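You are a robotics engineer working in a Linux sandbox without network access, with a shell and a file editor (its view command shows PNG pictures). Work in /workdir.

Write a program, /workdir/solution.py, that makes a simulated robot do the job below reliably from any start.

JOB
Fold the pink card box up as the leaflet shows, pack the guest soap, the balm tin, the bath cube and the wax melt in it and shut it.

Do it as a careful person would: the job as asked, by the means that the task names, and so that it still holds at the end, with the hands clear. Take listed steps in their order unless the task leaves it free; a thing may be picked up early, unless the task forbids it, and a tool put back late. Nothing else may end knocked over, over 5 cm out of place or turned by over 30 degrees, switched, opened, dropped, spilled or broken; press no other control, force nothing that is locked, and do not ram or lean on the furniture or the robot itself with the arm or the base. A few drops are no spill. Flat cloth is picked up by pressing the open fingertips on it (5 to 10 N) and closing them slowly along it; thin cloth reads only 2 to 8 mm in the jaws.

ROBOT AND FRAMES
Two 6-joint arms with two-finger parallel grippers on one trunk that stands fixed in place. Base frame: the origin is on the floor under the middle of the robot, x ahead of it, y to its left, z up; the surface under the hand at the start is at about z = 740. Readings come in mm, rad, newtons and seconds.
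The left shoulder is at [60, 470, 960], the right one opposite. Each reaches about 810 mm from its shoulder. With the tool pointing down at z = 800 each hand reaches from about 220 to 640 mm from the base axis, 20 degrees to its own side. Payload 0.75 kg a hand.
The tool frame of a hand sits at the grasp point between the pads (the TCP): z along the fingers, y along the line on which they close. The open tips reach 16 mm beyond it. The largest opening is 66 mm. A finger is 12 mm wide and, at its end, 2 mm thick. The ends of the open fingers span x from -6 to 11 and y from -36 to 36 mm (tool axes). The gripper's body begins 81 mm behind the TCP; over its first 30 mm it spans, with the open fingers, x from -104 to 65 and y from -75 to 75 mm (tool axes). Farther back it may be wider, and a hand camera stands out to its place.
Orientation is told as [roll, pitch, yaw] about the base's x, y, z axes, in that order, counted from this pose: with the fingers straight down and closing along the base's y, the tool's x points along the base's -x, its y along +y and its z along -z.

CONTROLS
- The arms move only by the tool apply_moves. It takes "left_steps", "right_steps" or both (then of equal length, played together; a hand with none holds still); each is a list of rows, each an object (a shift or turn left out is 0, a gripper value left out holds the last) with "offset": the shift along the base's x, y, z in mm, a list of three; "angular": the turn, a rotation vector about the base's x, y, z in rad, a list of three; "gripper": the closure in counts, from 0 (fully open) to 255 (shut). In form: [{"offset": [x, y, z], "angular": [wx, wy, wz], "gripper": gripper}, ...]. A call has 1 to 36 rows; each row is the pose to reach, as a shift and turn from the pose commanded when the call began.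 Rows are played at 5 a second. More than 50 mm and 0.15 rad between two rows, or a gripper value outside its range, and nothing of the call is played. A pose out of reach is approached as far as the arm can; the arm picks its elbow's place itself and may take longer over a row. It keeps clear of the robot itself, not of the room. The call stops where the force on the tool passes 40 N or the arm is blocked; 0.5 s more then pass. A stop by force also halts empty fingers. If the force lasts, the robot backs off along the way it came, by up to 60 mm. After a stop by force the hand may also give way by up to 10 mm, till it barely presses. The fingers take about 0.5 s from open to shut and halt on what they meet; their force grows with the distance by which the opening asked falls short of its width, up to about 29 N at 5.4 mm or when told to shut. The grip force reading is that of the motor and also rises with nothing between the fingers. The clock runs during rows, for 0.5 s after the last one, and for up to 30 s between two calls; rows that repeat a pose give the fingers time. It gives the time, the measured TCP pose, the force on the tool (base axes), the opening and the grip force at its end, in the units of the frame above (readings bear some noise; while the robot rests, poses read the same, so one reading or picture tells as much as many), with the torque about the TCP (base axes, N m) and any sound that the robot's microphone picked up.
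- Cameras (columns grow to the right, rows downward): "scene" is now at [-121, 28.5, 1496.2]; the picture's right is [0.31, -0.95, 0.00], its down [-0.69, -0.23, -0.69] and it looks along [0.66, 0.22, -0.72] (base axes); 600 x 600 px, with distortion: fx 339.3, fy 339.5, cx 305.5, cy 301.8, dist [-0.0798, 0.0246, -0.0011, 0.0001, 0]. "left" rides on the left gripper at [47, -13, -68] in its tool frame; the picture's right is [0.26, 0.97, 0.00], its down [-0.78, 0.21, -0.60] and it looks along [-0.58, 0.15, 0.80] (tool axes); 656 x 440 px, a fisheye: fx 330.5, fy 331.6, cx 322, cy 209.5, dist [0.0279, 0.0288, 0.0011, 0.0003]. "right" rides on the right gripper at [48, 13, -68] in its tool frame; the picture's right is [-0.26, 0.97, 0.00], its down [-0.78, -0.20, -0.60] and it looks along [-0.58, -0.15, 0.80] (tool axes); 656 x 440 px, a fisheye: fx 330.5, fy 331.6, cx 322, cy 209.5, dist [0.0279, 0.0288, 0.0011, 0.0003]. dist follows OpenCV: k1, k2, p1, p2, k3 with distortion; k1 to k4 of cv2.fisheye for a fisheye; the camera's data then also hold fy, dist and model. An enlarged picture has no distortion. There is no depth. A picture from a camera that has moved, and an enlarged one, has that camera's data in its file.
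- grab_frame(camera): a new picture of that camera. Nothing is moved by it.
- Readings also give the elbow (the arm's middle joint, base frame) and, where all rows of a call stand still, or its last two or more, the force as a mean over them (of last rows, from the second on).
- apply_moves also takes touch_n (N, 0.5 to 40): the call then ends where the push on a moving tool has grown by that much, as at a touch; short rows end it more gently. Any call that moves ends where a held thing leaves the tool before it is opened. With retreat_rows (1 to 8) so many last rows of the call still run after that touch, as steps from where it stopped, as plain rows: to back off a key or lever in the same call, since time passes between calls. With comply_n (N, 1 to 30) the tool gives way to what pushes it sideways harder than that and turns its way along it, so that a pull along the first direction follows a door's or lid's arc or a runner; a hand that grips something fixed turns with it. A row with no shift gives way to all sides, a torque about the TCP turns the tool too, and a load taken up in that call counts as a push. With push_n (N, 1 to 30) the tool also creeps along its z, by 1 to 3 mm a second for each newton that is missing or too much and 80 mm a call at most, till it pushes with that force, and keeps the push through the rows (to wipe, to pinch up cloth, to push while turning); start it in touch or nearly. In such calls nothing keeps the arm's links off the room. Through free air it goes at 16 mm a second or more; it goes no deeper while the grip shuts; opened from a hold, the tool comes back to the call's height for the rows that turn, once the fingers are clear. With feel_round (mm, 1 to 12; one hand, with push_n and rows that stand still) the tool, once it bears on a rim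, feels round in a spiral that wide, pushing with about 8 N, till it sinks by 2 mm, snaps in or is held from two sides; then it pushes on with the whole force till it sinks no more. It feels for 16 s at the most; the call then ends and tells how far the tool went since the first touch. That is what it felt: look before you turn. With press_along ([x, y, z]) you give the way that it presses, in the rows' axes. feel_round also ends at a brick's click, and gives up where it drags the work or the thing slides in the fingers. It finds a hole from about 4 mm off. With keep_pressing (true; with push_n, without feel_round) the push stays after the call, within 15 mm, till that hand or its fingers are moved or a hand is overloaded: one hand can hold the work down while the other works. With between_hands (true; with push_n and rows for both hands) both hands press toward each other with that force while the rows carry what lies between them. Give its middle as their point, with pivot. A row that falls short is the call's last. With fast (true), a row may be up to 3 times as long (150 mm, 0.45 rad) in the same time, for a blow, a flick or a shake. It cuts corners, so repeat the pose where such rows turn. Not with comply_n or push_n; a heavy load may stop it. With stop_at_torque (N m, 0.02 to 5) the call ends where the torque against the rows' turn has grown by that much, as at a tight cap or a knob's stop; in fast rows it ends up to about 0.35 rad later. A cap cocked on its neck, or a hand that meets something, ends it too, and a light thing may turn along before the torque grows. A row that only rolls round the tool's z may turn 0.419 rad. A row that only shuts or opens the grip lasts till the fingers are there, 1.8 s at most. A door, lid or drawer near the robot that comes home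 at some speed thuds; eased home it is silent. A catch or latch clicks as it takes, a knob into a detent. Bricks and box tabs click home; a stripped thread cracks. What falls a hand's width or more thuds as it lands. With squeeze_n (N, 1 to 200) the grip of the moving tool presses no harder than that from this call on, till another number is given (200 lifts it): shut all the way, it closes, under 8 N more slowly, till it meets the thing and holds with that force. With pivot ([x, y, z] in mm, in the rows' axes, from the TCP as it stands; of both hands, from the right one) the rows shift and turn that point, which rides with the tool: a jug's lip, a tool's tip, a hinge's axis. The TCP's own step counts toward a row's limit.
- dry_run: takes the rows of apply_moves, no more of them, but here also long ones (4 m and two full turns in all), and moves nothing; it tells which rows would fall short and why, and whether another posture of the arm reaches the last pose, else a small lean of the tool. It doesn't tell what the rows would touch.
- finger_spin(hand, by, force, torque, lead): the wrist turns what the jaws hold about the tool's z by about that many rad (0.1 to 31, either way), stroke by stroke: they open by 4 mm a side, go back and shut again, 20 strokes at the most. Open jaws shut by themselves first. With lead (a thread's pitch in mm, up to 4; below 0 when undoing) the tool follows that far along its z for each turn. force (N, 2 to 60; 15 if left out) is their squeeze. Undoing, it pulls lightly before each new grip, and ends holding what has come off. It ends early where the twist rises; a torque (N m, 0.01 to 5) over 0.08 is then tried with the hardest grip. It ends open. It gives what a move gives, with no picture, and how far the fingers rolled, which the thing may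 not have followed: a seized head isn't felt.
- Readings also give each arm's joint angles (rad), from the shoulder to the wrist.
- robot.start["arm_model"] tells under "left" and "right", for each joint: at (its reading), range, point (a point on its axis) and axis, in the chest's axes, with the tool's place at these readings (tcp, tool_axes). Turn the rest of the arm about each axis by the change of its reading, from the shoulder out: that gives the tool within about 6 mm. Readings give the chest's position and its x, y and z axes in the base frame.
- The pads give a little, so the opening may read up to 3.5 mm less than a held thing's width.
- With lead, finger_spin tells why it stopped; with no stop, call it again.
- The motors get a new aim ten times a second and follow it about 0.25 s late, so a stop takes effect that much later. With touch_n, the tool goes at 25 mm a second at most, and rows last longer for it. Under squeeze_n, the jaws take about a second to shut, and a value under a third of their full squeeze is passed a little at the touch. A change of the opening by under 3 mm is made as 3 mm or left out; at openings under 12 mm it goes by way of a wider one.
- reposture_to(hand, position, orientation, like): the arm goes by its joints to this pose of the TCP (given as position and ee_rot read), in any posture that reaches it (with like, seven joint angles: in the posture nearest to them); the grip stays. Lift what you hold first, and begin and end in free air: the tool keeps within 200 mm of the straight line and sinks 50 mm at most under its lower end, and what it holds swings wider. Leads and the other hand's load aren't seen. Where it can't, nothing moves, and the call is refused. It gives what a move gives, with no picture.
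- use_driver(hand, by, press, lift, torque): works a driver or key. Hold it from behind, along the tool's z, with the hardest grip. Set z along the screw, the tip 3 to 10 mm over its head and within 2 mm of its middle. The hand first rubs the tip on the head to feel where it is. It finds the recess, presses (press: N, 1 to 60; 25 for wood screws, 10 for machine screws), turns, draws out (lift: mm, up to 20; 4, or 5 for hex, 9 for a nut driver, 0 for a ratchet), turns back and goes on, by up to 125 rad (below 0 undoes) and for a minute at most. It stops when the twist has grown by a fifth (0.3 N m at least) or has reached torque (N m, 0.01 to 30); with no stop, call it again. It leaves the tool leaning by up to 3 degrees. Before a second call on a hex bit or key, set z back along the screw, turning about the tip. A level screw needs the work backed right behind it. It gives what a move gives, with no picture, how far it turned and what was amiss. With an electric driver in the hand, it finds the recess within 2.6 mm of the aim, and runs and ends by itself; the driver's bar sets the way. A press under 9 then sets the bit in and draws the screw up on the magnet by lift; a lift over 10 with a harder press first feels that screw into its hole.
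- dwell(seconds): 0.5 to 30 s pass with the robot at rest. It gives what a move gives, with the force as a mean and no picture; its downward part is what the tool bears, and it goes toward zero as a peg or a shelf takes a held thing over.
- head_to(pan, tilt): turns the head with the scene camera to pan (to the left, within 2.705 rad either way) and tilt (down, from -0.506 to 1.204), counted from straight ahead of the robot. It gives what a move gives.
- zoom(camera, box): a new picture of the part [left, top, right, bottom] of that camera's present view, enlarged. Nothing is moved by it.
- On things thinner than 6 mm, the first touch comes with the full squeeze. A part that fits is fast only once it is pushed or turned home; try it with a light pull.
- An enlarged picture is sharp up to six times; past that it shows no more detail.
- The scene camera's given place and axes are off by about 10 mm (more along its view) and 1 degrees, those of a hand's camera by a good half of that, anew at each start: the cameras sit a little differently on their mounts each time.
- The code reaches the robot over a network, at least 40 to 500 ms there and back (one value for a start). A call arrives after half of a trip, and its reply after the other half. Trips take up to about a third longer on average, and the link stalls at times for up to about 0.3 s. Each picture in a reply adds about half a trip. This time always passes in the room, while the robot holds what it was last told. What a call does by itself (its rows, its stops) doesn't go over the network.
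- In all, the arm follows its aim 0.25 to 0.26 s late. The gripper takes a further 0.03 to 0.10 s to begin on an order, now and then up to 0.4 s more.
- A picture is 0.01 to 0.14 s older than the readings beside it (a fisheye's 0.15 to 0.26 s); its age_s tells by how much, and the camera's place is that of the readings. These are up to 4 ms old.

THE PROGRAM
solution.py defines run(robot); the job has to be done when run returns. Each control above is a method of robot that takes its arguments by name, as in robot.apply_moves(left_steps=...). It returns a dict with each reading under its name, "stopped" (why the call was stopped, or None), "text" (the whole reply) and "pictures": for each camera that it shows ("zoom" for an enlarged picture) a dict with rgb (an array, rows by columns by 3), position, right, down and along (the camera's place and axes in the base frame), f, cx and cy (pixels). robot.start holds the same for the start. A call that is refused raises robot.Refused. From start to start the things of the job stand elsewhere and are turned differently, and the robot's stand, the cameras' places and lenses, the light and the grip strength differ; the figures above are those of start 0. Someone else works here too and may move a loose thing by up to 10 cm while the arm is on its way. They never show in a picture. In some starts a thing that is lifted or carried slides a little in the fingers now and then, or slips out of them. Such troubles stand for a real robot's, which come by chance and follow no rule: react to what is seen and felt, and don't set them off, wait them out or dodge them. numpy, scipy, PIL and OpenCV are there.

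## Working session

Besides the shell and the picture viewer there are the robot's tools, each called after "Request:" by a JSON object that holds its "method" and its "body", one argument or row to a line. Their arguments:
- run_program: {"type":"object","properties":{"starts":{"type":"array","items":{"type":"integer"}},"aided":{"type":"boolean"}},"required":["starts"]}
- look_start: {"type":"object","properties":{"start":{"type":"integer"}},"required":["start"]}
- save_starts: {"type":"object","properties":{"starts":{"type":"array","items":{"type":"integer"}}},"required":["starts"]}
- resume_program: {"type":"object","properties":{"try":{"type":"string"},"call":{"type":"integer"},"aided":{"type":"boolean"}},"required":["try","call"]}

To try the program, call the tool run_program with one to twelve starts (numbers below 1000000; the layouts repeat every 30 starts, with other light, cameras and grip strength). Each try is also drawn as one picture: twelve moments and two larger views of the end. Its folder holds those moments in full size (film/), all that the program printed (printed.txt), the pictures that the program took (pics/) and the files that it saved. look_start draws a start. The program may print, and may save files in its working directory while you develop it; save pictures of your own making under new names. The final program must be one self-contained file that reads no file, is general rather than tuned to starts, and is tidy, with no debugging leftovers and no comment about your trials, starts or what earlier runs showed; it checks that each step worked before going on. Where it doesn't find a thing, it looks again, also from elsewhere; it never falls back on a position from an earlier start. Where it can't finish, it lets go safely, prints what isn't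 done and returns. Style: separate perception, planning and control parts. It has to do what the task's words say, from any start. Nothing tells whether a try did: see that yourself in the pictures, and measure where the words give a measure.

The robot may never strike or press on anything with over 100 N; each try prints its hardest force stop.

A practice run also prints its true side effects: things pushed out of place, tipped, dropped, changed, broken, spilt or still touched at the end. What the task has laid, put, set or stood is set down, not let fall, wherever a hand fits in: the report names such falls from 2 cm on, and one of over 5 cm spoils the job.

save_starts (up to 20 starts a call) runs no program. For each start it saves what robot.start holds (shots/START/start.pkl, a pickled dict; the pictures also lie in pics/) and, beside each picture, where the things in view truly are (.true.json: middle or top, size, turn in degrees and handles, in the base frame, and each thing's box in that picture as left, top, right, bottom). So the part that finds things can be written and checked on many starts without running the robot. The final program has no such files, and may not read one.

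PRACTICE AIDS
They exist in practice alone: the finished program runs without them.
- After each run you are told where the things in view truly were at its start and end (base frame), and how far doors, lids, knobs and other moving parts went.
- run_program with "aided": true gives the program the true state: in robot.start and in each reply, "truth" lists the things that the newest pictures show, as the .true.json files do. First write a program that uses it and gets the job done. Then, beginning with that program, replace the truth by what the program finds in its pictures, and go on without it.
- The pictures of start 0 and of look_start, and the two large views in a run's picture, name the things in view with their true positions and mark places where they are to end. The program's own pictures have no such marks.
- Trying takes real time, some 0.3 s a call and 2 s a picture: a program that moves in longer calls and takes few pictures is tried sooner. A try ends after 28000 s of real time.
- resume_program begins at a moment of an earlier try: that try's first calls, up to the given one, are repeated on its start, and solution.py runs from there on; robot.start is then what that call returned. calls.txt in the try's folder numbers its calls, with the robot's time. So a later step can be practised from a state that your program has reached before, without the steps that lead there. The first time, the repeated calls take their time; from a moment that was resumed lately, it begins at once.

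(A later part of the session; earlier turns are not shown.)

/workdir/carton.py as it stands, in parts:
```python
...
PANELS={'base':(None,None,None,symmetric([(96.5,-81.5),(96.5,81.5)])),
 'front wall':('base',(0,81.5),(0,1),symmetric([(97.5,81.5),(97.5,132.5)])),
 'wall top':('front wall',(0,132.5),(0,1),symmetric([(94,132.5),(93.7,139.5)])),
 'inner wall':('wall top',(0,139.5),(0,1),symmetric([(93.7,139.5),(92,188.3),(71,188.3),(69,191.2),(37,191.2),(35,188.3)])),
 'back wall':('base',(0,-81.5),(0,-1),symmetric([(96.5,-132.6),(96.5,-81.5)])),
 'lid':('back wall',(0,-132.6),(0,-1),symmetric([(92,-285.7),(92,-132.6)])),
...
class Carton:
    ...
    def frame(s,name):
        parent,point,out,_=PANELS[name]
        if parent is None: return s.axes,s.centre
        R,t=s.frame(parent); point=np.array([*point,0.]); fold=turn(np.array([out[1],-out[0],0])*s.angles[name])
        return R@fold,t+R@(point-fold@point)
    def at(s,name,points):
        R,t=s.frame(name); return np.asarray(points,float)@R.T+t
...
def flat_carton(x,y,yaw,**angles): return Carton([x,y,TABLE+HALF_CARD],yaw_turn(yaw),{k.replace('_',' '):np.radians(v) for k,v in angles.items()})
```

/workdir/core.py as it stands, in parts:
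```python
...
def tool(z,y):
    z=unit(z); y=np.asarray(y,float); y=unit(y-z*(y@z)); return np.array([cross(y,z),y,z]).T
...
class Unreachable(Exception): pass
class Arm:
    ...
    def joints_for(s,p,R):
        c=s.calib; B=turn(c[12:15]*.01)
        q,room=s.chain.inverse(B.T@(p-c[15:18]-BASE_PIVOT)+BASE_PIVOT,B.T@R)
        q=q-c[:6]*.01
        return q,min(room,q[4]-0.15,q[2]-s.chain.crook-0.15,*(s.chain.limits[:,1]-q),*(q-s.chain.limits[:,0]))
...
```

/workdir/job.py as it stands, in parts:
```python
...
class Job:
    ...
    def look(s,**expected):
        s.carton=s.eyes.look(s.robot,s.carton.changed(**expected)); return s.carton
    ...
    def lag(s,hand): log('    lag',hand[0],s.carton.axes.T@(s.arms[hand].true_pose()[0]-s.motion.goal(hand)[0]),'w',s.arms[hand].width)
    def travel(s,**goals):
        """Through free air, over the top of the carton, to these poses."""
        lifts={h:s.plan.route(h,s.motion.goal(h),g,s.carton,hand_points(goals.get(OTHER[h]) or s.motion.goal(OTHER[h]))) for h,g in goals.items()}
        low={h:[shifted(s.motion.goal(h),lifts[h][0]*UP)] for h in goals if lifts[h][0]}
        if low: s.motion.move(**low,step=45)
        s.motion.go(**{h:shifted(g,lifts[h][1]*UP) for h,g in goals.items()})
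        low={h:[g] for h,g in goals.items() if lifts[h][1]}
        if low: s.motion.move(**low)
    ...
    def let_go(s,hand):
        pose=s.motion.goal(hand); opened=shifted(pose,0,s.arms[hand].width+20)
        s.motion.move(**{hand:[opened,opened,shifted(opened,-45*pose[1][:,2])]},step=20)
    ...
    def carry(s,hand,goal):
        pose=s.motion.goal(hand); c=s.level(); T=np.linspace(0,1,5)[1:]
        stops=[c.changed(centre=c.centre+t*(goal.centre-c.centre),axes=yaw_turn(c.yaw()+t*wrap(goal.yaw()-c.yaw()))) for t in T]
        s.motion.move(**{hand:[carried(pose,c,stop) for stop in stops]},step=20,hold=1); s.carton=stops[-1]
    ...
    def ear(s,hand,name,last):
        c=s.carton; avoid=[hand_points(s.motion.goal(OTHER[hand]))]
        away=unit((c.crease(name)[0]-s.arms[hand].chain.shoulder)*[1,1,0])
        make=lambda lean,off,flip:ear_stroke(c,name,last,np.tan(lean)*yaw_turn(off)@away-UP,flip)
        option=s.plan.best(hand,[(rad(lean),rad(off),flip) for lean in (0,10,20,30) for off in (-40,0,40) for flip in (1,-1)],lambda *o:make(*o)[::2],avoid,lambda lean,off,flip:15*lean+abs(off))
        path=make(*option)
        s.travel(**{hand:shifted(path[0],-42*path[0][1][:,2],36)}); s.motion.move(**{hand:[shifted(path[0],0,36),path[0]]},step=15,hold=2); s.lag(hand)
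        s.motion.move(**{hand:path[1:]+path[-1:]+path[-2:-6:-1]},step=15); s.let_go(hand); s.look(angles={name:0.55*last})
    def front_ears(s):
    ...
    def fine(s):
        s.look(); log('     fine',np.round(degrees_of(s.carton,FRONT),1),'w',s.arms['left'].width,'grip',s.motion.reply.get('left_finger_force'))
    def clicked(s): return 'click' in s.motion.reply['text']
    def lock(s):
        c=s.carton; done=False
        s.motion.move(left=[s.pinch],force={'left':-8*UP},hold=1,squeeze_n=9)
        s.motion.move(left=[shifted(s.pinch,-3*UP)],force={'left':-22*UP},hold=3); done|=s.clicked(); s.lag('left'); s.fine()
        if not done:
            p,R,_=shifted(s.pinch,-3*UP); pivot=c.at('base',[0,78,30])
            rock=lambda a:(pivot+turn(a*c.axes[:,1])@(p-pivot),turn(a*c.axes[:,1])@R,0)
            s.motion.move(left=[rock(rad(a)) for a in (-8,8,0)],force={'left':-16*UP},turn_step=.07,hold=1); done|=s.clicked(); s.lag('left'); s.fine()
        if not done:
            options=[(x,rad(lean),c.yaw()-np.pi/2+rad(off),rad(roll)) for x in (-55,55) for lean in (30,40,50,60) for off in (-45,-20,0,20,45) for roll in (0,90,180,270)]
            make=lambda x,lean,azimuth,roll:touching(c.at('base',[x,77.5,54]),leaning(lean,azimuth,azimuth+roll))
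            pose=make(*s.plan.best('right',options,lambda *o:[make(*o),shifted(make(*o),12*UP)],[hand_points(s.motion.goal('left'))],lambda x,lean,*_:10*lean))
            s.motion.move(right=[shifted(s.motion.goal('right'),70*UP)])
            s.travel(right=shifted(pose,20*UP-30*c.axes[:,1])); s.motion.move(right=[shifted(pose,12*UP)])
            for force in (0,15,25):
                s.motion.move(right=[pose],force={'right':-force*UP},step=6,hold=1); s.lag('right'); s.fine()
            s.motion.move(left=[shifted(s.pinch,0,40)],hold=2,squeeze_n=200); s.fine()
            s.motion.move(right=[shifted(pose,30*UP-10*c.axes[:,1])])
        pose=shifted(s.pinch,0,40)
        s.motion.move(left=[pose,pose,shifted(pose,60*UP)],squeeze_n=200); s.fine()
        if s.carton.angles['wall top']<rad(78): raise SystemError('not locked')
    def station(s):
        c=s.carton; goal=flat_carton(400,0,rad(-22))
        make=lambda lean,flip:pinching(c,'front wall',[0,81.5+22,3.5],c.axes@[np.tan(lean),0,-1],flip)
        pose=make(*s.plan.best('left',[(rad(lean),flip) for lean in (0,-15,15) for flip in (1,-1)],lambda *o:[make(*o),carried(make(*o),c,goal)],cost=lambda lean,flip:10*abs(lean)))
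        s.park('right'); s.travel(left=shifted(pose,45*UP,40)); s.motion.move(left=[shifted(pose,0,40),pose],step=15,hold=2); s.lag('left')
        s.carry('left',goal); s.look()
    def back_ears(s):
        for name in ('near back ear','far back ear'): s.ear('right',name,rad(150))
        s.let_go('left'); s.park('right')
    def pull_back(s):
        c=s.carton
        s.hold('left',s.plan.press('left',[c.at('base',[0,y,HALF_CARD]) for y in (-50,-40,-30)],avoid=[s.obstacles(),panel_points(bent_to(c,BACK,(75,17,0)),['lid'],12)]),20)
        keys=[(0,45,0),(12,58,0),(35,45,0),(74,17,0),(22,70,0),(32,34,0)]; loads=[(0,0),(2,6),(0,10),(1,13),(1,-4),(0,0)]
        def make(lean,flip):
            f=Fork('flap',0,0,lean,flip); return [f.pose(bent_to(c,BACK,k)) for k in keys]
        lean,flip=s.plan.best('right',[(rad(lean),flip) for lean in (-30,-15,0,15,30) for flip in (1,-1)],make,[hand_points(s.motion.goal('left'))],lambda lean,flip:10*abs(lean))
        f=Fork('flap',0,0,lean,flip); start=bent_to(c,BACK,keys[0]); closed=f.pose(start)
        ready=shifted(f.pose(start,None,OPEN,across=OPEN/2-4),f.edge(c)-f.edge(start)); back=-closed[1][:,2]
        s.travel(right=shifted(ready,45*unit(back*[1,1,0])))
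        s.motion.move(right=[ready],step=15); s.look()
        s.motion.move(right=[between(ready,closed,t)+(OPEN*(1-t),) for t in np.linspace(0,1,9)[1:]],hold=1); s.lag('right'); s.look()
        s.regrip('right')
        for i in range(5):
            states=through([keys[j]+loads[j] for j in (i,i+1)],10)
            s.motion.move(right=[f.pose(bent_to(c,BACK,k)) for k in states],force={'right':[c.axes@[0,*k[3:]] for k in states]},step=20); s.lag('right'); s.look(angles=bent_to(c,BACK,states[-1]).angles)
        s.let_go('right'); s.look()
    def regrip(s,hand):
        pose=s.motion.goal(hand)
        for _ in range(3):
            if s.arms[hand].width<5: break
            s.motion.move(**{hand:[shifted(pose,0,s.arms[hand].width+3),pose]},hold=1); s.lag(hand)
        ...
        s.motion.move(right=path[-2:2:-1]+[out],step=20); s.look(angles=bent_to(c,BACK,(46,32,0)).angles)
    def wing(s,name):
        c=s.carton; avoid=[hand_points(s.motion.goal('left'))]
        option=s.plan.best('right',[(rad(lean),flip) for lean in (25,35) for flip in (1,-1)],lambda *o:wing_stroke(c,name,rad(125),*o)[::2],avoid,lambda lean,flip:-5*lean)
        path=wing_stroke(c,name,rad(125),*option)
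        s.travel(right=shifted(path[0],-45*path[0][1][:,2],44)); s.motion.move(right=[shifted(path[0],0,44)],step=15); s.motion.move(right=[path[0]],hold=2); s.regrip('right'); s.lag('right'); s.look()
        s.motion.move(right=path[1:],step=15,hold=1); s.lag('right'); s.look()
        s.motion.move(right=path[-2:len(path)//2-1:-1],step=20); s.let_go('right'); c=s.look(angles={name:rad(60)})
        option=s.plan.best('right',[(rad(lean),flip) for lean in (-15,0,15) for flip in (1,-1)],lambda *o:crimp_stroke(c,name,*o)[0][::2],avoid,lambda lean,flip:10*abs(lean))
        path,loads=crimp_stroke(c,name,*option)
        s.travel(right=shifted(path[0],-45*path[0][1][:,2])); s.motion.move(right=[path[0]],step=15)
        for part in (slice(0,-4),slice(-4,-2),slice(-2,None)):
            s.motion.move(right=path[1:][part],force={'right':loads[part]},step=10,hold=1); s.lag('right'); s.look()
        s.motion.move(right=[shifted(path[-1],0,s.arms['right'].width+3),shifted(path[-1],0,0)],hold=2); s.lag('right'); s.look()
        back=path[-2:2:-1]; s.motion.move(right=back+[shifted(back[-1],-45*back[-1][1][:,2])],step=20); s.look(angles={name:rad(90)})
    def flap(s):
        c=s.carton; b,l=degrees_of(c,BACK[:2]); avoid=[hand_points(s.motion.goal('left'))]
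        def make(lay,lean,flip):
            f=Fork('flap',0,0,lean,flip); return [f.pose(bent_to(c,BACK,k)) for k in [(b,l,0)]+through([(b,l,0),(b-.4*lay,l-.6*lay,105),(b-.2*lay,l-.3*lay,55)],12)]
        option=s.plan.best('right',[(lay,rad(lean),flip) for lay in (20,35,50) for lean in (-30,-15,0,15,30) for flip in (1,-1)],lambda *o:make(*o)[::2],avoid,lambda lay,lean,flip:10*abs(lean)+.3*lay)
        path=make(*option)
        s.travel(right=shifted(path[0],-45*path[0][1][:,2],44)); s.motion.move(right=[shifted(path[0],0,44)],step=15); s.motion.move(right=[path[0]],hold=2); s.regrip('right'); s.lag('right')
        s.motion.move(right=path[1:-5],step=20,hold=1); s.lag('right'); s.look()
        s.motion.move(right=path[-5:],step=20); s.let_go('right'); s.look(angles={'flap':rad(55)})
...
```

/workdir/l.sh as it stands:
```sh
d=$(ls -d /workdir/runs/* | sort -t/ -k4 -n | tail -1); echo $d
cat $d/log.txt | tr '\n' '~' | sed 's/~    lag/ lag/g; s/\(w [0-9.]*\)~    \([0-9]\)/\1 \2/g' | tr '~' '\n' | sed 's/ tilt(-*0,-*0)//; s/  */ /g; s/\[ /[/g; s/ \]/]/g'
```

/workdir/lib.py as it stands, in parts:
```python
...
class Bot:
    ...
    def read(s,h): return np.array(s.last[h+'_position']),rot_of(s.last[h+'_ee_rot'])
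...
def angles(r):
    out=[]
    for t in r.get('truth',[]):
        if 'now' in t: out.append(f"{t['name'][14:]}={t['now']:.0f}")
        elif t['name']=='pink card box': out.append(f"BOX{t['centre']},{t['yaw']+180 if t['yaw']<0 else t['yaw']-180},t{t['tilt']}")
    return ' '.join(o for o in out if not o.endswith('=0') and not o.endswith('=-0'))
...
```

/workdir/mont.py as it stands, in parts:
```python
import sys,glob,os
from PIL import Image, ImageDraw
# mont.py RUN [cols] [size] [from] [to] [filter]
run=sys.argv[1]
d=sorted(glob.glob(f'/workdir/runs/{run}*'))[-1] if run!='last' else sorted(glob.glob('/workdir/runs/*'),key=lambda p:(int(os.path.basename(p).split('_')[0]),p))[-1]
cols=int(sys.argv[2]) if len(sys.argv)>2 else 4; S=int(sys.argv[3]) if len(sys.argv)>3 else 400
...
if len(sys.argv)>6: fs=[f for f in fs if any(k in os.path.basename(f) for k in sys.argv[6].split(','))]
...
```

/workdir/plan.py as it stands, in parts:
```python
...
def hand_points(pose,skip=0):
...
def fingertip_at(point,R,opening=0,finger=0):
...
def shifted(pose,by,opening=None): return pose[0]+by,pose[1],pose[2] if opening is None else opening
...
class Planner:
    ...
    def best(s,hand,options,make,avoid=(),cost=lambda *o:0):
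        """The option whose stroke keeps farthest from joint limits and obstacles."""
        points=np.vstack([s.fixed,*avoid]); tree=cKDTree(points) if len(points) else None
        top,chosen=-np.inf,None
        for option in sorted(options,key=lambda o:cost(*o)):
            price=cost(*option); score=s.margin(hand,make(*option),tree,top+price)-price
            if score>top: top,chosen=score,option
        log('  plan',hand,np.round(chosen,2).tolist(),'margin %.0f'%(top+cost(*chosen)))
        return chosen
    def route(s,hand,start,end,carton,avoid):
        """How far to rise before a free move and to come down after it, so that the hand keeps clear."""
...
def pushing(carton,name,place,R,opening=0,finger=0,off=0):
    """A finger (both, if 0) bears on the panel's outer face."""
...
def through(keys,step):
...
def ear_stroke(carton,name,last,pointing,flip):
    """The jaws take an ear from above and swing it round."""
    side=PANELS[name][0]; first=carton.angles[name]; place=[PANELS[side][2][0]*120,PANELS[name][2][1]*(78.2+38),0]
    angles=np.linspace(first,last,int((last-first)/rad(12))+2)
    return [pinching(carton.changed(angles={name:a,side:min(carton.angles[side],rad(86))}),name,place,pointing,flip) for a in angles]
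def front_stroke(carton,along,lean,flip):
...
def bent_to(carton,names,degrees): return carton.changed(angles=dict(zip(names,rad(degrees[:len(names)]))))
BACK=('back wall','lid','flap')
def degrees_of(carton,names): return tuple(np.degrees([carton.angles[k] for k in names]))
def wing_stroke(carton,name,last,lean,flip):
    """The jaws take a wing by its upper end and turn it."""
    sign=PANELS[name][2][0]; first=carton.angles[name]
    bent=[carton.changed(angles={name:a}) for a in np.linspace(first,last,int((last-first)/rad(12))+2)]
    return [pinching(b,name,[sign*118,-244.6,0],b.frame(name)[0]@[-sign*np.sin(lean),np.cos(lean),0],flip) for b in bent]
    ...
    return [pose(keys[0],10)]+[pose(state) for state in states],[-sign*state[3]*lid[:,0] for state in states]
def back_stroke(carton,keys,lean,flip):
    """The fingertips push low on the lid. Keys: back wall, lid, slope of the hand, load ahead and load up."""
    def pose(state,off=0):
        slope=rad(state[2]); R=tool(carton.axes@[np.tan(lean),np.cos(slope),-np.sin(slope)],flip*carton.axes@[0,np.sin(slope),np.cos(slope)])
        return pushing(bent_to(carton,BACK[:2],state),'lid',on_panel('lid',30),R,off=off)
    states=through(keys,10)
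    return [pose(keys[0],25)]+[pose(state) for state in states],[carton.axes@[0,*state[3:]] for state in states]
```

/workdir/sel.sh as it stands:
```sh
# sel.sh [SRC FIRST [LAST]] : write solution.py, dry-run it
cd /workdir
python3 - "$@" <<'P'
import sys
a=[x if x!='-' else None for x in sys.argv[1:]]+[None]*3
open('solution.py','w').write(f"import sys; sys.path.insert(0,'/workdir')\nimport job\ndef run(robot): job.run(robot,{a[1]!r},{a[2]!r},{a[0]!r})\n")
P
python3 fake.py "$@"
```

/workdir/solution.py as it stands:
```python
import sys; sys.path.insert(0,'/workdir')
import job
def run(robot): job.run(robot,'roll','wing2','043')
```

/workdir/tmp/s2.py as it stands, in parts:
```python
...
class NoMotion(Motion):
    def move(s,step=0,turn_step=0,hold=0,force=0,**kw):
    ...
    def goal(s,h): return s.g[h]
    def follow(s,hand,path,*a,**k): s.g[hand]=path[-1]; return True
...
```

View /workdir/tmp/a.png

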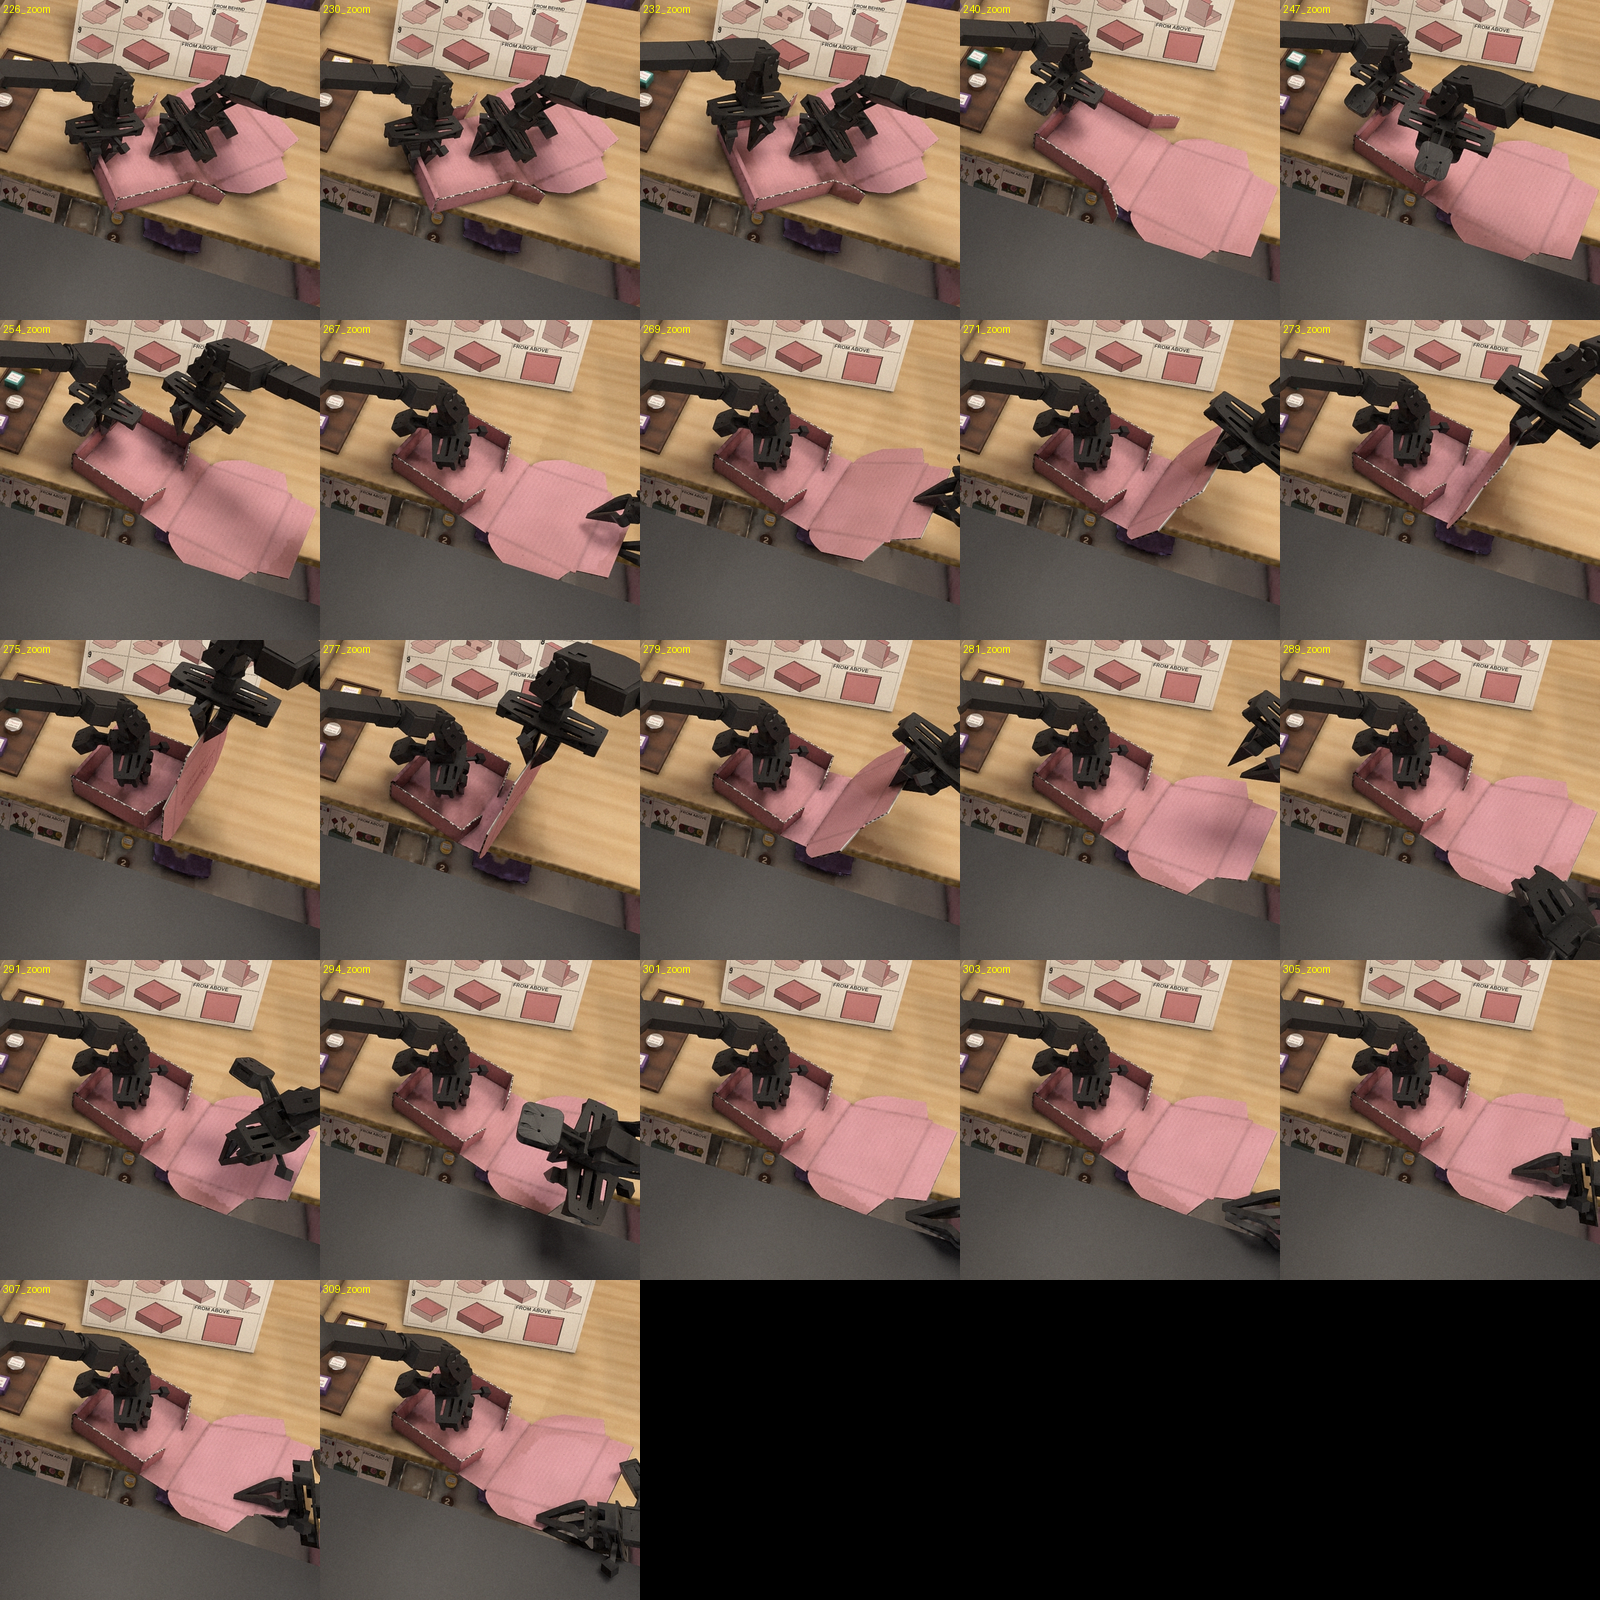

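```bash
cd /workdir; python3 - <<'P'
s=open('plan.py').read()
s=s.replace("place=[PANELS[side][2][0]*120,PANELS[name][2][1]*(78.2+38),0]","place=[PANELS[side][2][0]*(96.5+35),PANELS[name][2][1]*(78.2+45),0]")
s=s.replace("side:min(carton.angles[side],rad(86))}","side:min(carton.angles[side],rad(89))}")
s=s.replace("""        log('  plan',hand,np.round(chosen,2).tolist(),'margin %.0f'%(top+cost(*chosen)))
""","""        log('  plan',hand,np.round(chosen,2).tolist(),'margin %.0f'%(top+cost(*chosen)))
        if top+cost(*chosen)<-3: raise Unreachable(hand)
""")
open('plan.py','w').write(s)
s=open('job.py').read()
a=s.index("    def lock(s):")
b=s.index("    def station(s):")
s=s[:a]+'''    def lock(s):
        for push in (22,26,26):
            s.motion.move(left=[s.pinch],force={'left':-8*UP},hold=1,squeeze_n=9)
            s.motion.move(left=[shifted(s.pinch,-3*UP)],force={'left':-push*UP},hold=3); done=s.clicked(); s.lag('left')
            if done: break
            s.fine(); s.motion.move(left=[shifted(s.pinch,0,s.arms['left'].width+3),s.pinch],hold=2,squeeze_n=200)
        pose=shifted(s.pinch,0,40)
        s.motion.move(left=[pose,pose,shifted(pose,60*UP)],squeeze_n=200); s.fine()
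        if s.carton.angles['wall top']<rad(76): raise SystemError('not locked')
'''+s[b:]
s=s.replace("s.carry('left',goal); s.look()","s.carry('left',goal); s.motion.move(left=[s.motion.goal('left')],force={'left':-10*UP}); s.look()")
s=s.replace("s.ear('right',name,rad(150))","s.ear('right',name,rad(162))")
s=s.replace("keys=[(0,45,0),(12,58,0),(35,45,0),(74,17,0),(22,70,0),(32,34,0)]; loads=[(0,0),(2,6),(0,10),(1,13),(1,-4),(0,0)]","keys=[(0,45,0),(18,52,0),(45,40,0),(70,26,0),(28,68,0),(32,34,0)]; loads=[(0,0),(2,6),(1,8),(1,9),(1,-4),(0,0)]")
s=s.replace("for y in (-50,-40,-30)]","for y in (-45,-35)]")
s=s.replace("s.motion.move(**{hand:path[1:]+path[-1:]+path[-2:-6:-1]},step=15); s.let_go(hand)","s.motion.move(**{hand:path[1:]+path[-1:]+path[-2:-7:-1]},step=15); s.let_go(hand)")
s=s.replace("goal=flat_carton(400,0,rad(-22))","goal=flat_carton(410,0,rad(-22))")
open('job.py','w').write(s)
P
sh sel.sh 043 roll wing2
```

```text
== roll at call 181
  plan left [0.0, -0.17, 1.0] margin 15
== lock at call 191
== station at call 205
  plan left [0.0, 1.0] margin 30
== backears at call 213
  plan right [0.17, 0.0, -1.0] margin 2
  plan right [0.35, 0.7, 1.0] margin 24
== pull at call 228
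  plan left [1.0, 0.35, 1.57, 0.0] margin 23
  plan right [0.0, 1.0] margin 30
== wing1 at call 255
  plan right [0.44, -1.0] margin 30
  plan right [-0.26, 1.0] margin 30
== wing2 at call 282
fake done
```

Request:
{"method": "resume_program", "body": {
  "try": "043_start0",
  "call": 181,
  "aided": true
}}

```text
start 0: the program ran to its end; ended at 481 s after 80 calls; force stops 0; side effects: none; picture: runs/054_start0/film.png
truly, at the start (base frame, mm): pink card box middle [493.0, -20.0, 741.0], turned -171.0 degrees; guest soap middle [393.0, 302.0, 757.0], turned -89.0 degrees; pink card box inside top [493.0, -22.0, 743.0], turned -171.0 degrees; balm tin middle [460.0, 276.0, 755.0], turned -93.0 degrees; bath cube middle [528.0, 303.0, 758.0], turned -100.0 degrees; wax melt middle [594.0, 279.0, 755.0], turned -87.0 degrees; pink card box right side middle [372.0, -40.0, 741.0], turned to 0.0 degrees (shut 90.0, open 0.0); pink card box right front ear middle [355.0, 67.0, 741.0], turned to -0.0 degrees (shut 90.0, open 0.0); pink card box right back ear middle [390.0, -145.0, 741.0], turned to 0.0 degrees (shut 90.0, open 0.0); pink card box front wall middle [476.0, 86.0, 741.0], turned to -0.0 degrees (shut 90.0, open 0.0); pink card box back wall middle [510.0, -126.0, 741.0], turned to -0.0 degrees (shut 90.0, open 0.0); pink card box wall top middle [471.0, 114.0, 741.0], turned to -0.0 degrees (shut 90.0, open 0.0); treat tray middle [492.0, 281.0, 745.0], turned -93.0 degrees; pink card box inner wall middle [467.0, 142.0, 741.0], turned to -0.0 degrees (shut 90.0, open 0.0); pink card box right lid wing middle [417.0, -248.0, 741.0], turned to 0.0 degrees (shut 90.0, open 0.0); pink card box lid middle [527.0, -227.0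, 741.0], turned to 0.0 degrees (shut 90.0, open 0.0)
truly, at the end (base frame, mm): pink card box middle [414.0, 8.0, 741.0], turned -180.0 degrees; guest soap middle [393.0, 302.0, 757.0], turned -89.0 degrees; pink card box inside top [414.0, 6.0, 743.0], turned -180.0 degrees; balm tin middle [460.0, 276.0, 755.0], turned -93.0 degrees; bath cube middle [528.0, 303.0, 758.0], turned -100.0 degrees; wax melt middle [594.0, 279.0, 755.0], turned -87.0 degrees; pink card box back wall middle [414.0, -98.0, 752.0], turned to 23.9 degrees (shut 90.0, open 0.0); pink card box right back ear middle [346.0, -75.0, 767.0], turned to 82.5 degrees (shut 90.0, open 0.0); pink card box left back ear middle [483.0, -75.0, 767.0], turned to 81.8 degrees (shut 90.0, open 0.0); pink card box right side middle [317.0, 7.0, 767.0], turned to 89.4 degrees (shut 90.0, open 0.0); pink card box right lid wing middle [310.0, -160.0, 833.0], turned to 50.8 degrees (shut 90.0, open 0.0); pink card box inner wall middle [414.0, 82.0, 768.0], turned to 98.3 degrees (shut 90.0, open 0.0); pink card box left side middle [511.0, 8.0, 767.0], turned to 89.1 degrees (shut 90.0, open 0.0); pink card box front wall middle [414.0, 89.0, 767.0], turned to 89.5 degrees (shut 90.0, open 0.0); pink card box wall top middle [414.0, 86.0, 793.0], turned to 80.8 degrees (shut 90.0, open 0.0); pink card box right front ear middle [347.0, 86.0, 767.0], turned to 89.6 degrees (shut 90.0, open 0.0)
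truly, parts that move: pink card box right side turns from 90 (shut) to 0 (open) degrees: 0 at the start, 0 to 91.5 on the way, 89.4 at the end; pink card box right front ear turns from 90 (shut) to 0 (open) degrees: -0 at the start, -0 to 90 on the way, 89.6 at the end; pink card box right back ear turns from 90 (shut) to 0 (open) degrees: 0 at the start, -39.2 to 155.6 on the way, 82.5 at the end; pink card box front wall turns from 90 (shut) to 0 (open) degrees: -0 at the start, -0 to 90.5 on the way, 89.5 at the end; pink card box back wall turns from 90 (shut) to 0 (open) degrees: -0 at the start, -2.1 to 76.9 on the way, 23.9 at the end; pink card box wall top turns from 90 (shut) to 0 (open) degrees: -0 at the start, -0 to 96.9 on the way, 80.8 at the end; pink card box inner wall turns from 90 (shut) to 0 (open) degrees: -0 at the start, -0 to 109.8 on the way, 98.3 at the end; pink card box right lid wing turns from 90 (shut) to 0 (open) degrees: 0 at the start, 0 to 123.4 on the way, 50.8 at the end
```

```bash
cd /workdir; sh l.sh; python3 mont.py last 4 400 -12 0
```

```text
/workdir/runs/054_start0
== roll at call 181
 plan left [0.0, -0.17, 1.0] margin 15 lag l [0.8 3.6 -4.2] w 10.8 lag l [0.8 2.9 -2.] w 9.6 188 (400,-28,1) th33.4 tilt(0,1) fw=90 wt=76 iw=104 bw=1 fs=90 ffe=90 ns=90 nfe=90
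 fine [90.5 76.5 103.8] w 9.6 grip 29.4
== lock at call 188
 text: heard: click, click lag l [1. 1.8 -5.1] w 10.4 192 (400,-28,0) th33.5 fw=90 wt=80 iw=100 bw=0
 fine [89.5 79.6 99.5] w 40.8 grip 0.2
== station at call 192
 plan left [0.0, 1.0] margin 30 lag l [-0.6 1.3 1.4] w 8.4 200 (411,-1,0) th-21.1 iw=100 bw=-1
== backears at call 200
 plan right [0.17, 0.0, -1.0] margin 10 lag r [-0.1 0.3 -1.4] w 2.0 206 (410,-4,1) th-20.6 tilt(0,-1) bw=-2 ns=92 nbe=83
 plan right [0.35, 0.7, 1.0] margin 24 lag r [-0.6 -0.2 0.1] w 2.0 212 (411,-4,1) th-20.7 fs=92 fbe=82
== pull at call 214
 plan left [1.0, 0.35, 1.57, 0.0] margin 21
 plan right [0.0, 1.0] margin 30
 223 (410,-4,0) th-20.8 iw=98 bw=0 lid=20 lag r [-0.6 1.7 -1.2] w 2.0 225 (410,-4,0) th-20.8 tilt(0,0) bw=9 lid=35 lag r [-0. 3.5 1.] w 2.0 227 (410,-4,0) th-20.8 tilt(0,0) bw=30 lid=40 flap=0 fs=89 fbe=84 ns=90 nbe=84 lag r [0.1 1.8 -1.4] w 2.0 229 (410,-4,0) th-20.7 tilt(0,0) bw=58 lid=24 flap=2 fbe=87 nbe=87 lag r [0.6 -1.3 -4.9] w 2.0 231 (410,-4,0) th-20.8 tilt(0,0) bw=77 lid=17 fbe=89 nbe=89 lag r [0.6 -0.5 -0.8] w 2.0 233 (410,-4,0) th-20.8 tilt(0,0) bw=35 lid=60 flap=2 fbe=85 nbe=85 lag r [0.4 1.4 -3.7] w 2.0 235 (410,-4,0) th-20.8 tilt(0,0) bw=40 lid=25
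 237 (410,-4,0) th-20.8 bw=29 fbe=84 nbe=84
== wing1 at call 237
 plan right [0.44, -1.0] margin 28 lag r [0.3 -0.3 -0.4] w 2.0 242 (410,-4,0) th-20.8 bw=27 lag r [-2.3 0.5 -0.9] w 2.0 244 (410,-4,0) th-20.7 tilt(0,0) bw=26 lid=29 nw=123
 247 (410,-4,0) th-20.7 nw=64
 plan right [-0.26, 1.0] margin 22 lag r [-1.9 -0.4 -1.5] w 42.8 253 (411,-0,0) th-9.7 bw=21 lid=38 lag r [-7.8 1.9 -1.6] w 35.2 255 (410,-0,0) th-8.7 tilt(0,0) nw=70
 text: stopped in row 3 (right hand): the held thing left the tool; the commanded pose is now the measured one
 !! STOPPED stopped in row 3 (right hand): the held thing left the tool; the commanded pose is now the measured one lag r [0. 0. 0.] w 16.0 257 (409,-0,0) th-4.8 bw=14 nw=62 lag r [-1.6 1.5 1.9] w 2.0 259 (414,7,0) th0.0 tilt(0,0) bw=23 nw=44
 261 (414,8,0) th0.1 nw=51
== wing2 at call 261
/workdir/runs/054_start0 12
```

View /workdir/tmp/a.png

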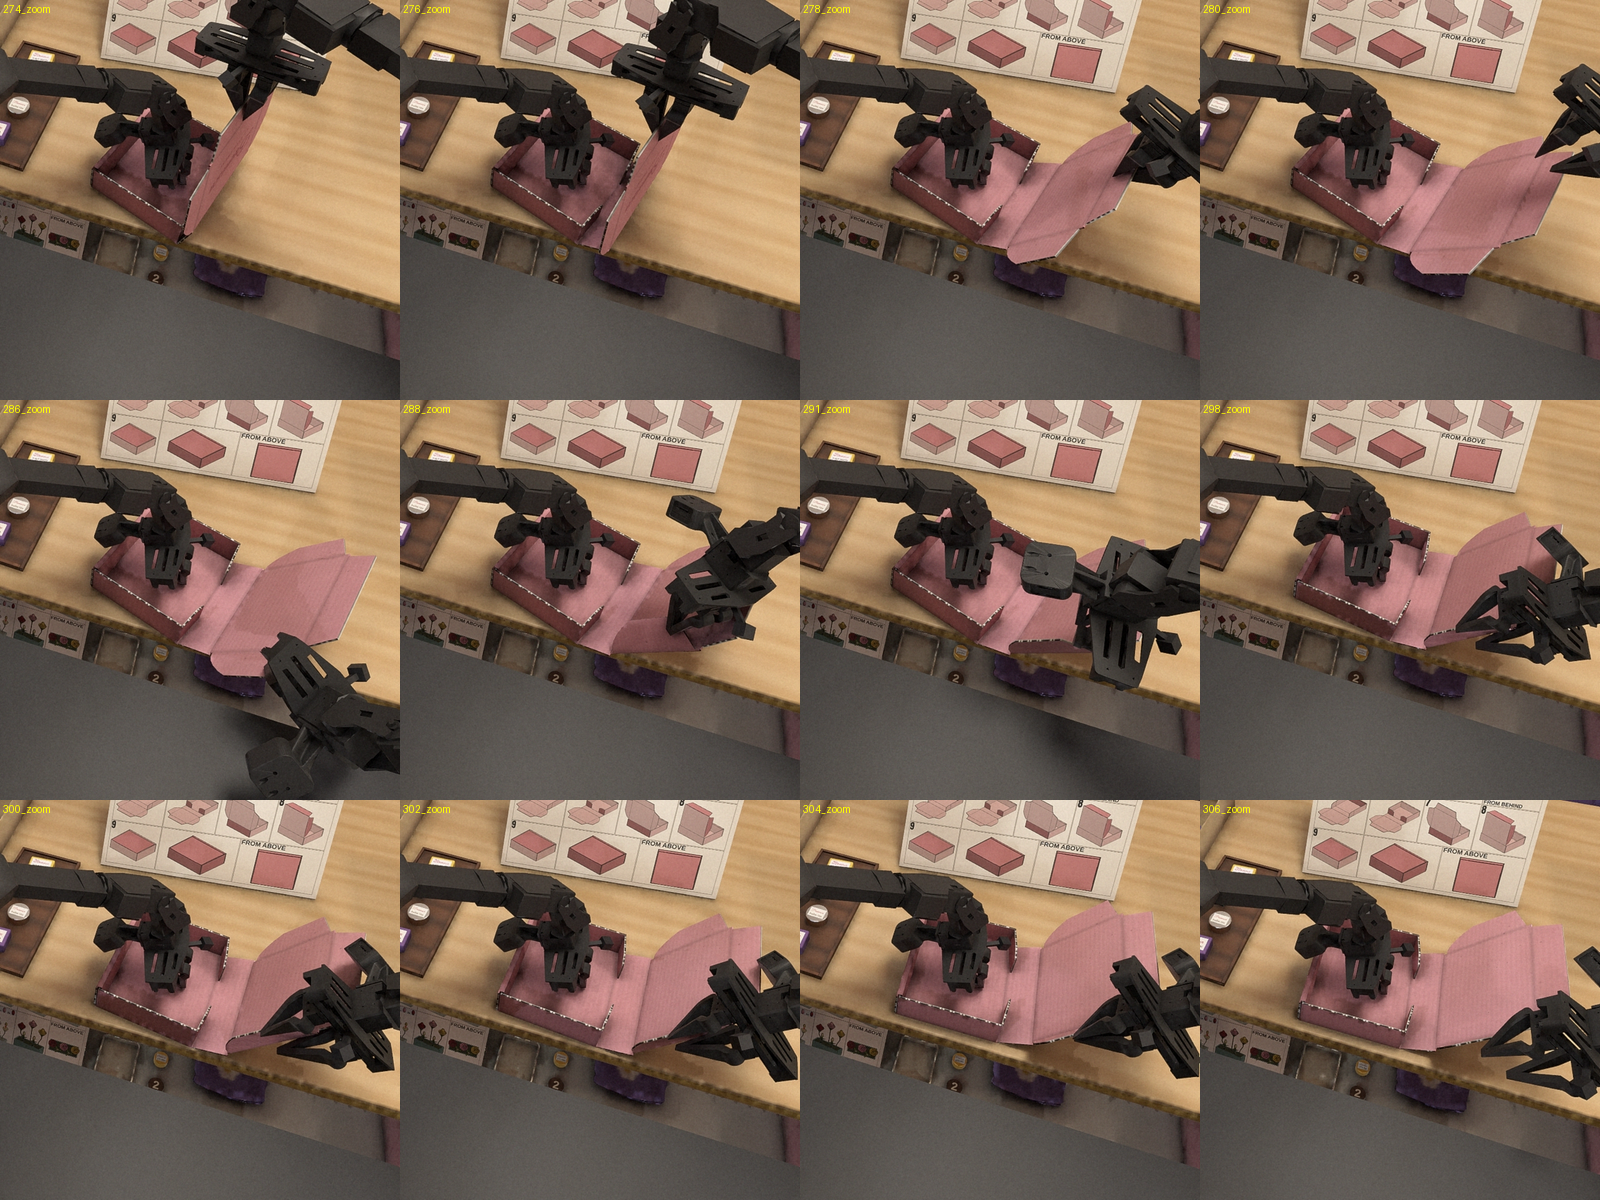

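```bash
cd /workdir; python3 - <<'P'
s=open('plan.py').read()
a=s.index("def wing_stroke("); b=s.index("def back_stroke(")
s=s[:a]+'''def wing_stroke(carton,name,lean,flip):
    """The jaws take a wing by its upper end, turn it, lay the lid on the table and press the wing over.

    Keys: share of the lid's rise, wing, roll and lean of the hand, opening, load inward and load down."""
    sign=PANELS[name][2][0]; place=[sign*122,-244.6,0]; back,lid=degrees_of(carton,BACK[:2]); now=np.degrees(carton.angles[name])
    def pose(state):
        bent=bent_to(carton,[*BACK[:2],name],[back*max(0,1.3*state[0]-.3),lid*state[0],state[1]])
        axes=bent_to(bent,[name],state[2:3]).frame(name)[0]; slant=rad(state[3])
        R=tool(axes@[-sign*np.sin(slant),np.cos(slant),0],flip*axes[:,2])
        return pushing(bent,name,place,R,state[4],-flip) if state[4] else fingertip_at(bent.at(name,place),R)
    parts=[[(1,now,now,lean,0,0,0),(1,90,90,lean,0,0,0),(.6,112,112,lean,0,0,0),(.3,115,115,lean+3,0,0,2),(0,118,118,lean+6,0,0,5)],
           [(0,118,118,lean+6,2,2,6),(0,124,111,48,12,4,10),(0,135,100,55,24,4,13),(0,148,92,60,30,3,15),(0,159,90,60,30,2,18)],
           [(0,159,90,60,30,0,0),(0,125,90,60,30,0,0),(0,100,90,60,30,0,0),(.7,90,90,60,40,0,0)]]
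    states=[through(np.array(keys)*[60,1,1,1,1,1,1],12)/np.array([60,1,1,1,1,1,1]) for keys in parts]
    return pose(parts[0][0]),[[pose(k) for k in part] for part in states],[[carton.axes@[-sign*k[5],0,-k[6]] for k in part] for part in states]
'''+s[b:]
open('plan.py','w').write(s)
s=open('job.py').read()
a=s.index("    def wing(s,name):"); b=s.index("    def flap(s):")
s=s[:a]+'''    def wing(s,name):
        c=s.carton; avoid=[hand_points(s.motion.goal('left'))]
        def whole(*o):
            first,parts,_=wing_stroke(c,name,*o); return [shifted(first,0,44)]+sum(parts,[])[::2]
        first,parts,loads=wing_stroke(c,name,*s.plan.best('right',[(lean,flip) for lean in (25,35) for flip in (1,-1)],whole,avoid,lambda lean,flip:-.1*lean))
        s.travel(right=shifted(first,-45*first[1][:,2],44)); s.motion.move(right=[shifted(first,0,44)],step=15); s.motion.move(right=[first],hold=2); s.regrip('right'); s.lag('right')
        s.motion.move(right=parts[0],force={'right':loads[0]},step=20); s.lag('right'); s.look()
        s.motion.move(right=parts[1][:2],force={'right':loads[1][:2]},step=10); s.lag('right'); s.look()
        s.motion.move(right=parts[1][2:],force={'right':loads[1][2:]},step=10); s.lag('right'); s.look()
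        def watch(F): log('    F',c.axes.T@F); s.lag('right'); s.look()
        s.motion.follow('right',parts[1][-1:],loads[1][-1:],26,watch=watch)
        last=parts[2][-1]; s.motion.move(right=parts[2]+[shifted(last,-60*last[1][:,2])],step=25); s.look(angles={name:rad(88)})
'''+s[b:]
open('job.py','w').write(s)
P
sh sel.sh 054 wing1 end
```

```text
== wing1 at call 237
  plan right [35, -1] margin 3
  !! room right 0.1 [  42.7   13.4  146.8  122.2   14.3 -144.4]
  !! room right 0.09 [  43.5   12.8  147.1  122.7   13.9 -144.2]
  !! room right 0.09 [  44.4   12.3  147.5  123.7   13.6 -144.4]
  !! room right 0.08 [  45.4   12.   147.8  125.3   13.3 -145.1]
  !! room right 0.0 [ 47.    9.7 144.5  81.6   8.8 -99.7]
  !! room right 0.07 [ 48.6   8.2 140.5  34.6  12.7 -51.2]
== wing2 at call 259
  plan right [35, 1] margin -100
fake doneTraceback (most recent call last):
  File "/workdir/fake.py", line 31, in <module>
    try: job.run(f,a[1],a[2],a[0])
         ~~~~~~~^^^^^^^^^^^^^^^^^^
  File "/workdir/job.py", line 234, in run
    f()
    ~^^
  File "/workdir/job.py", line 219, in <lambda>
    return [('drag',lambda:(s.park(*HANDS),s.look(),s.drag(flat_carton(390,-30,rad(30))))),('lid',s.raise_lid),('far',s.far_side),('near',s.near_side),('ears',s.front_ears),('ears2',s.front_ears2),('bend',s.front_bend),('roll',s.front_roll),('lock',s.lock),('station',s.station),('backears',s.back_ears),('pull',s.pull_back),('wing1',lambda:s.wing('near wing')),('wing2',lambda:s.wing('far wing')),('flap',s.flap)]
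                                                                                                                                                                                                                                                                                                                                                                                          ~~~~~~^^^^^^^^^^^^
  File "/workdir/job.py", line 201, in wing
    first,parts,loads=wing_stroke(c,name,*s.plan.best('right',[(lean,flip) for lean in (25,35) for flip in (1,-1)],whole,avoid,lambda lean,flip:-.1*lean))
                                          ~~~~~~~~~~~^^^^^^^^^^^^^^^^^^^^^^^^^^^^^^^^^^^^^^^^^^^^^^^^^^^^^^^^^^^^^^^^^^^^^^^^^^^^^^^^^^^^^^^^^^^^^^^^^^^^
  File "/workdir/plan.py", line 62, in best
    if top+cost(*chosen)<-3: raise Unreachable(hand)
                             ^^^^^^^^^^^^^^^^^^^^^^^
core.Unreachable: right
```

```bash
cd /workdir; cat > tmp/an.py <<'P'
import sys; sys.path.insert(0,'/workdir')
import pickle,job
from job import *
def load(run,stage): return pickle.load(open(glob.glob(f'/workdir/runs/{run}*/ck_{stage}.pkl')[0],'rb'))
def table(arm,poses):
    for pose in poses:
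        q,room=arm.joints_for(*pose[:2]); P=hand_points(pose,skip=20)
        print(np.round(np.degrees(q)).astype(int),'room %.2f plate %.0f table %.0f'%(room,np.maximum(P[:,0]-PLATE_X,P[:,2]-PLATE_Z).min(),P[-len(BODY):,2].min()-TABLE),np.round(pose[0]).astype(int),np.round(pose[1][:,2],1))
P
python3 - <<'P'
import sys; sys.path.insert(0,'/workdir/tmp')
from an import *
j=load('054','wing1'); c=j.carton
for name,flip in (('near wing',-1),('far wing',1),('far wing',-1)):
    print(name,flip)
    first,parts,_=wing_stroke(c,name,35,flip); table(j.arms['right'],[first]+sum(parts,[])[1::3])
P
```

```text
near wing -1
[ 87   9 137 -77  45   5] room 0.63 plate 18 table 121 [ 215 -143  866] [ 0.7  0.2 -0.7]
[ 82   9 126 -52  46  -4] room 0.66 plate 29 table 149 [ 223 -133  876] [ 0.6  0.1 -0.8]
[ 71  11 113 -22  53 -11] room 0.77 plate 51 table 192 [ 242 -124  886] [ 0.3 -0.  -0.9]
[ 59  14 105   2  59 -10] room 0.88 plate 70 table 209 [ 265 -127  890] [ 0.  0. -1.]
[ 41   5 136  55  30 -58] room 0.37 plate 35 table 128 [ 260 -184  847] [-0.   0.5 -0.9]
[  26   25  149  112   49 -137] room 0.51 plate 12 table 35 [ 252 -215  787] [-0.   0.8 -0.6]
[  30   20  146  109   35 -137] room 0.46 plate 6 table 39 [ 262 -219  777] [ 0.   0.7 -0.8]
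[  39   16  145  116   17 -140] room 0.14 plate 4 table 53 [ 272 -220  775] [ 0.1  0.5 -0.9]
[  42   14  146  122   15 -146] room 0.11 plate -1 table 59 [ 267 -218  779] [ 0.2  0.5 -0.9]
[  44   12  147  124   14 -144] room 0.09 plate -1 table 65 [ 256 -214  785] [ 0.2  0.5 -0.9]
[ 50   8 136  17  20 -32] room 0.20 plate 24 table 115 [ 257 -200  816] [ 0.1  0.3 -1. ]
far wing 1
[11 38 84 48 80  3] room 0.55 plate 248 table 121 [ 464 -238  866] [-0.4  0.7 -0.7]
[17 38 77 36 82 -5] room 0.56 plate 251 table 149 [ 465 -225  876] [-0.4  0.5 -0.8]
[ 26  34  76  19  79 -20] room 0.63 plate 238 table 192 [ 456 -206  886] [-0.3  0.2 -0.9]
[ 36  26  86   2  66 -33] room 0.77 plate 181 table 209 [ 437 -192  890] [ 0.  0. -1.]
[ 30  11 128  34  13 -83] room 0.08 plate 118 table 128 [ 403 -239  847] [ 0.4  0.4 -0.9]
[ 20  26 144 149  42 153] room 0.38 plate 69 table 35 [ 389 -267  787] [ 0.5  0.6 -0.6]
[ 23  22 141 140  26 173] room 0.03 plate 78 table 39 [ 379 -263  777] [ 0.4  0.5 -0.8]
[  23   21  133   85   19 -125] room 0.19 plate 96 table 53 [ 370 -258  775] [ 0.2  0.5 -0.9]
[  22   21  131   77   22 -117] room 0.23 plate 103 table 59 [ 375 -259  779] [ 0.2  0.5 -0.9]
[  20   21  129   71   23 -112] room 0.25 plate 114 table 65 [ 386 -264  785] [ 0.2  0.5 -0.9]
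[ 27  18 119  23  31 -59] room 0.40 plate 129 table 115 [ 395 -252  816] [ 0.1  0.3 -1. ]
far wing -1
[  11   37   85   48   80 -177] room -0.04 plate 206 table 125 [ 460 -238  868] [-0.4  0.7 -0.7]
[ 17  37  78  36  82 175] room 0.00 plate 211 table 150 [ 461 -226  877] [-0.4  0.5 -0.8]
[ 26  33  77  19  79 160] room 0.26 plate 199 table 193 [ 453 -208  887] [-0.3  0.2 -0.9]
[ 35  25  87   2  66 146] room 0.50 plate 179 table 211 [ 436 -196  890] [ 0.  0. -1.]
[ 29  11 128  35  13  94] room 0.07 plate 118 table 135 [ 403 -242  845] [ 0.4  0.4 -0.9]
[ 19  26 144 148  43 -27] room 0.47 plate 69 table 16 [ 389 -270  784] [ 0.5  0.6 -0.6]
[ 22  23 141 140  27  -7] room 0.32 plate 75 table 30 [ 379 -266  775] [ 0.4  0.5 -0.8]
[ 23  21 134  86  19  54] room 0.19 plate 94 table 57 [ 370 -261  773] [ 0.2  0.5 -0.9]
[ 21  21 132  78  22  62] room 0.23 plate 101 table 63 [ 374 -263  778] [ 0.2  0.5 -0.9]
[ 20  21 130  72  23  66] room 0.25 plate 112 table 68 [ 385 -267  784] [ 0.2  0.5 -0.9]
[ 26  18 120  23  31 120] room 0.39 plate 127 table 134 [ 393 -256  815] [ 0.1  0.3 -1. ]
```

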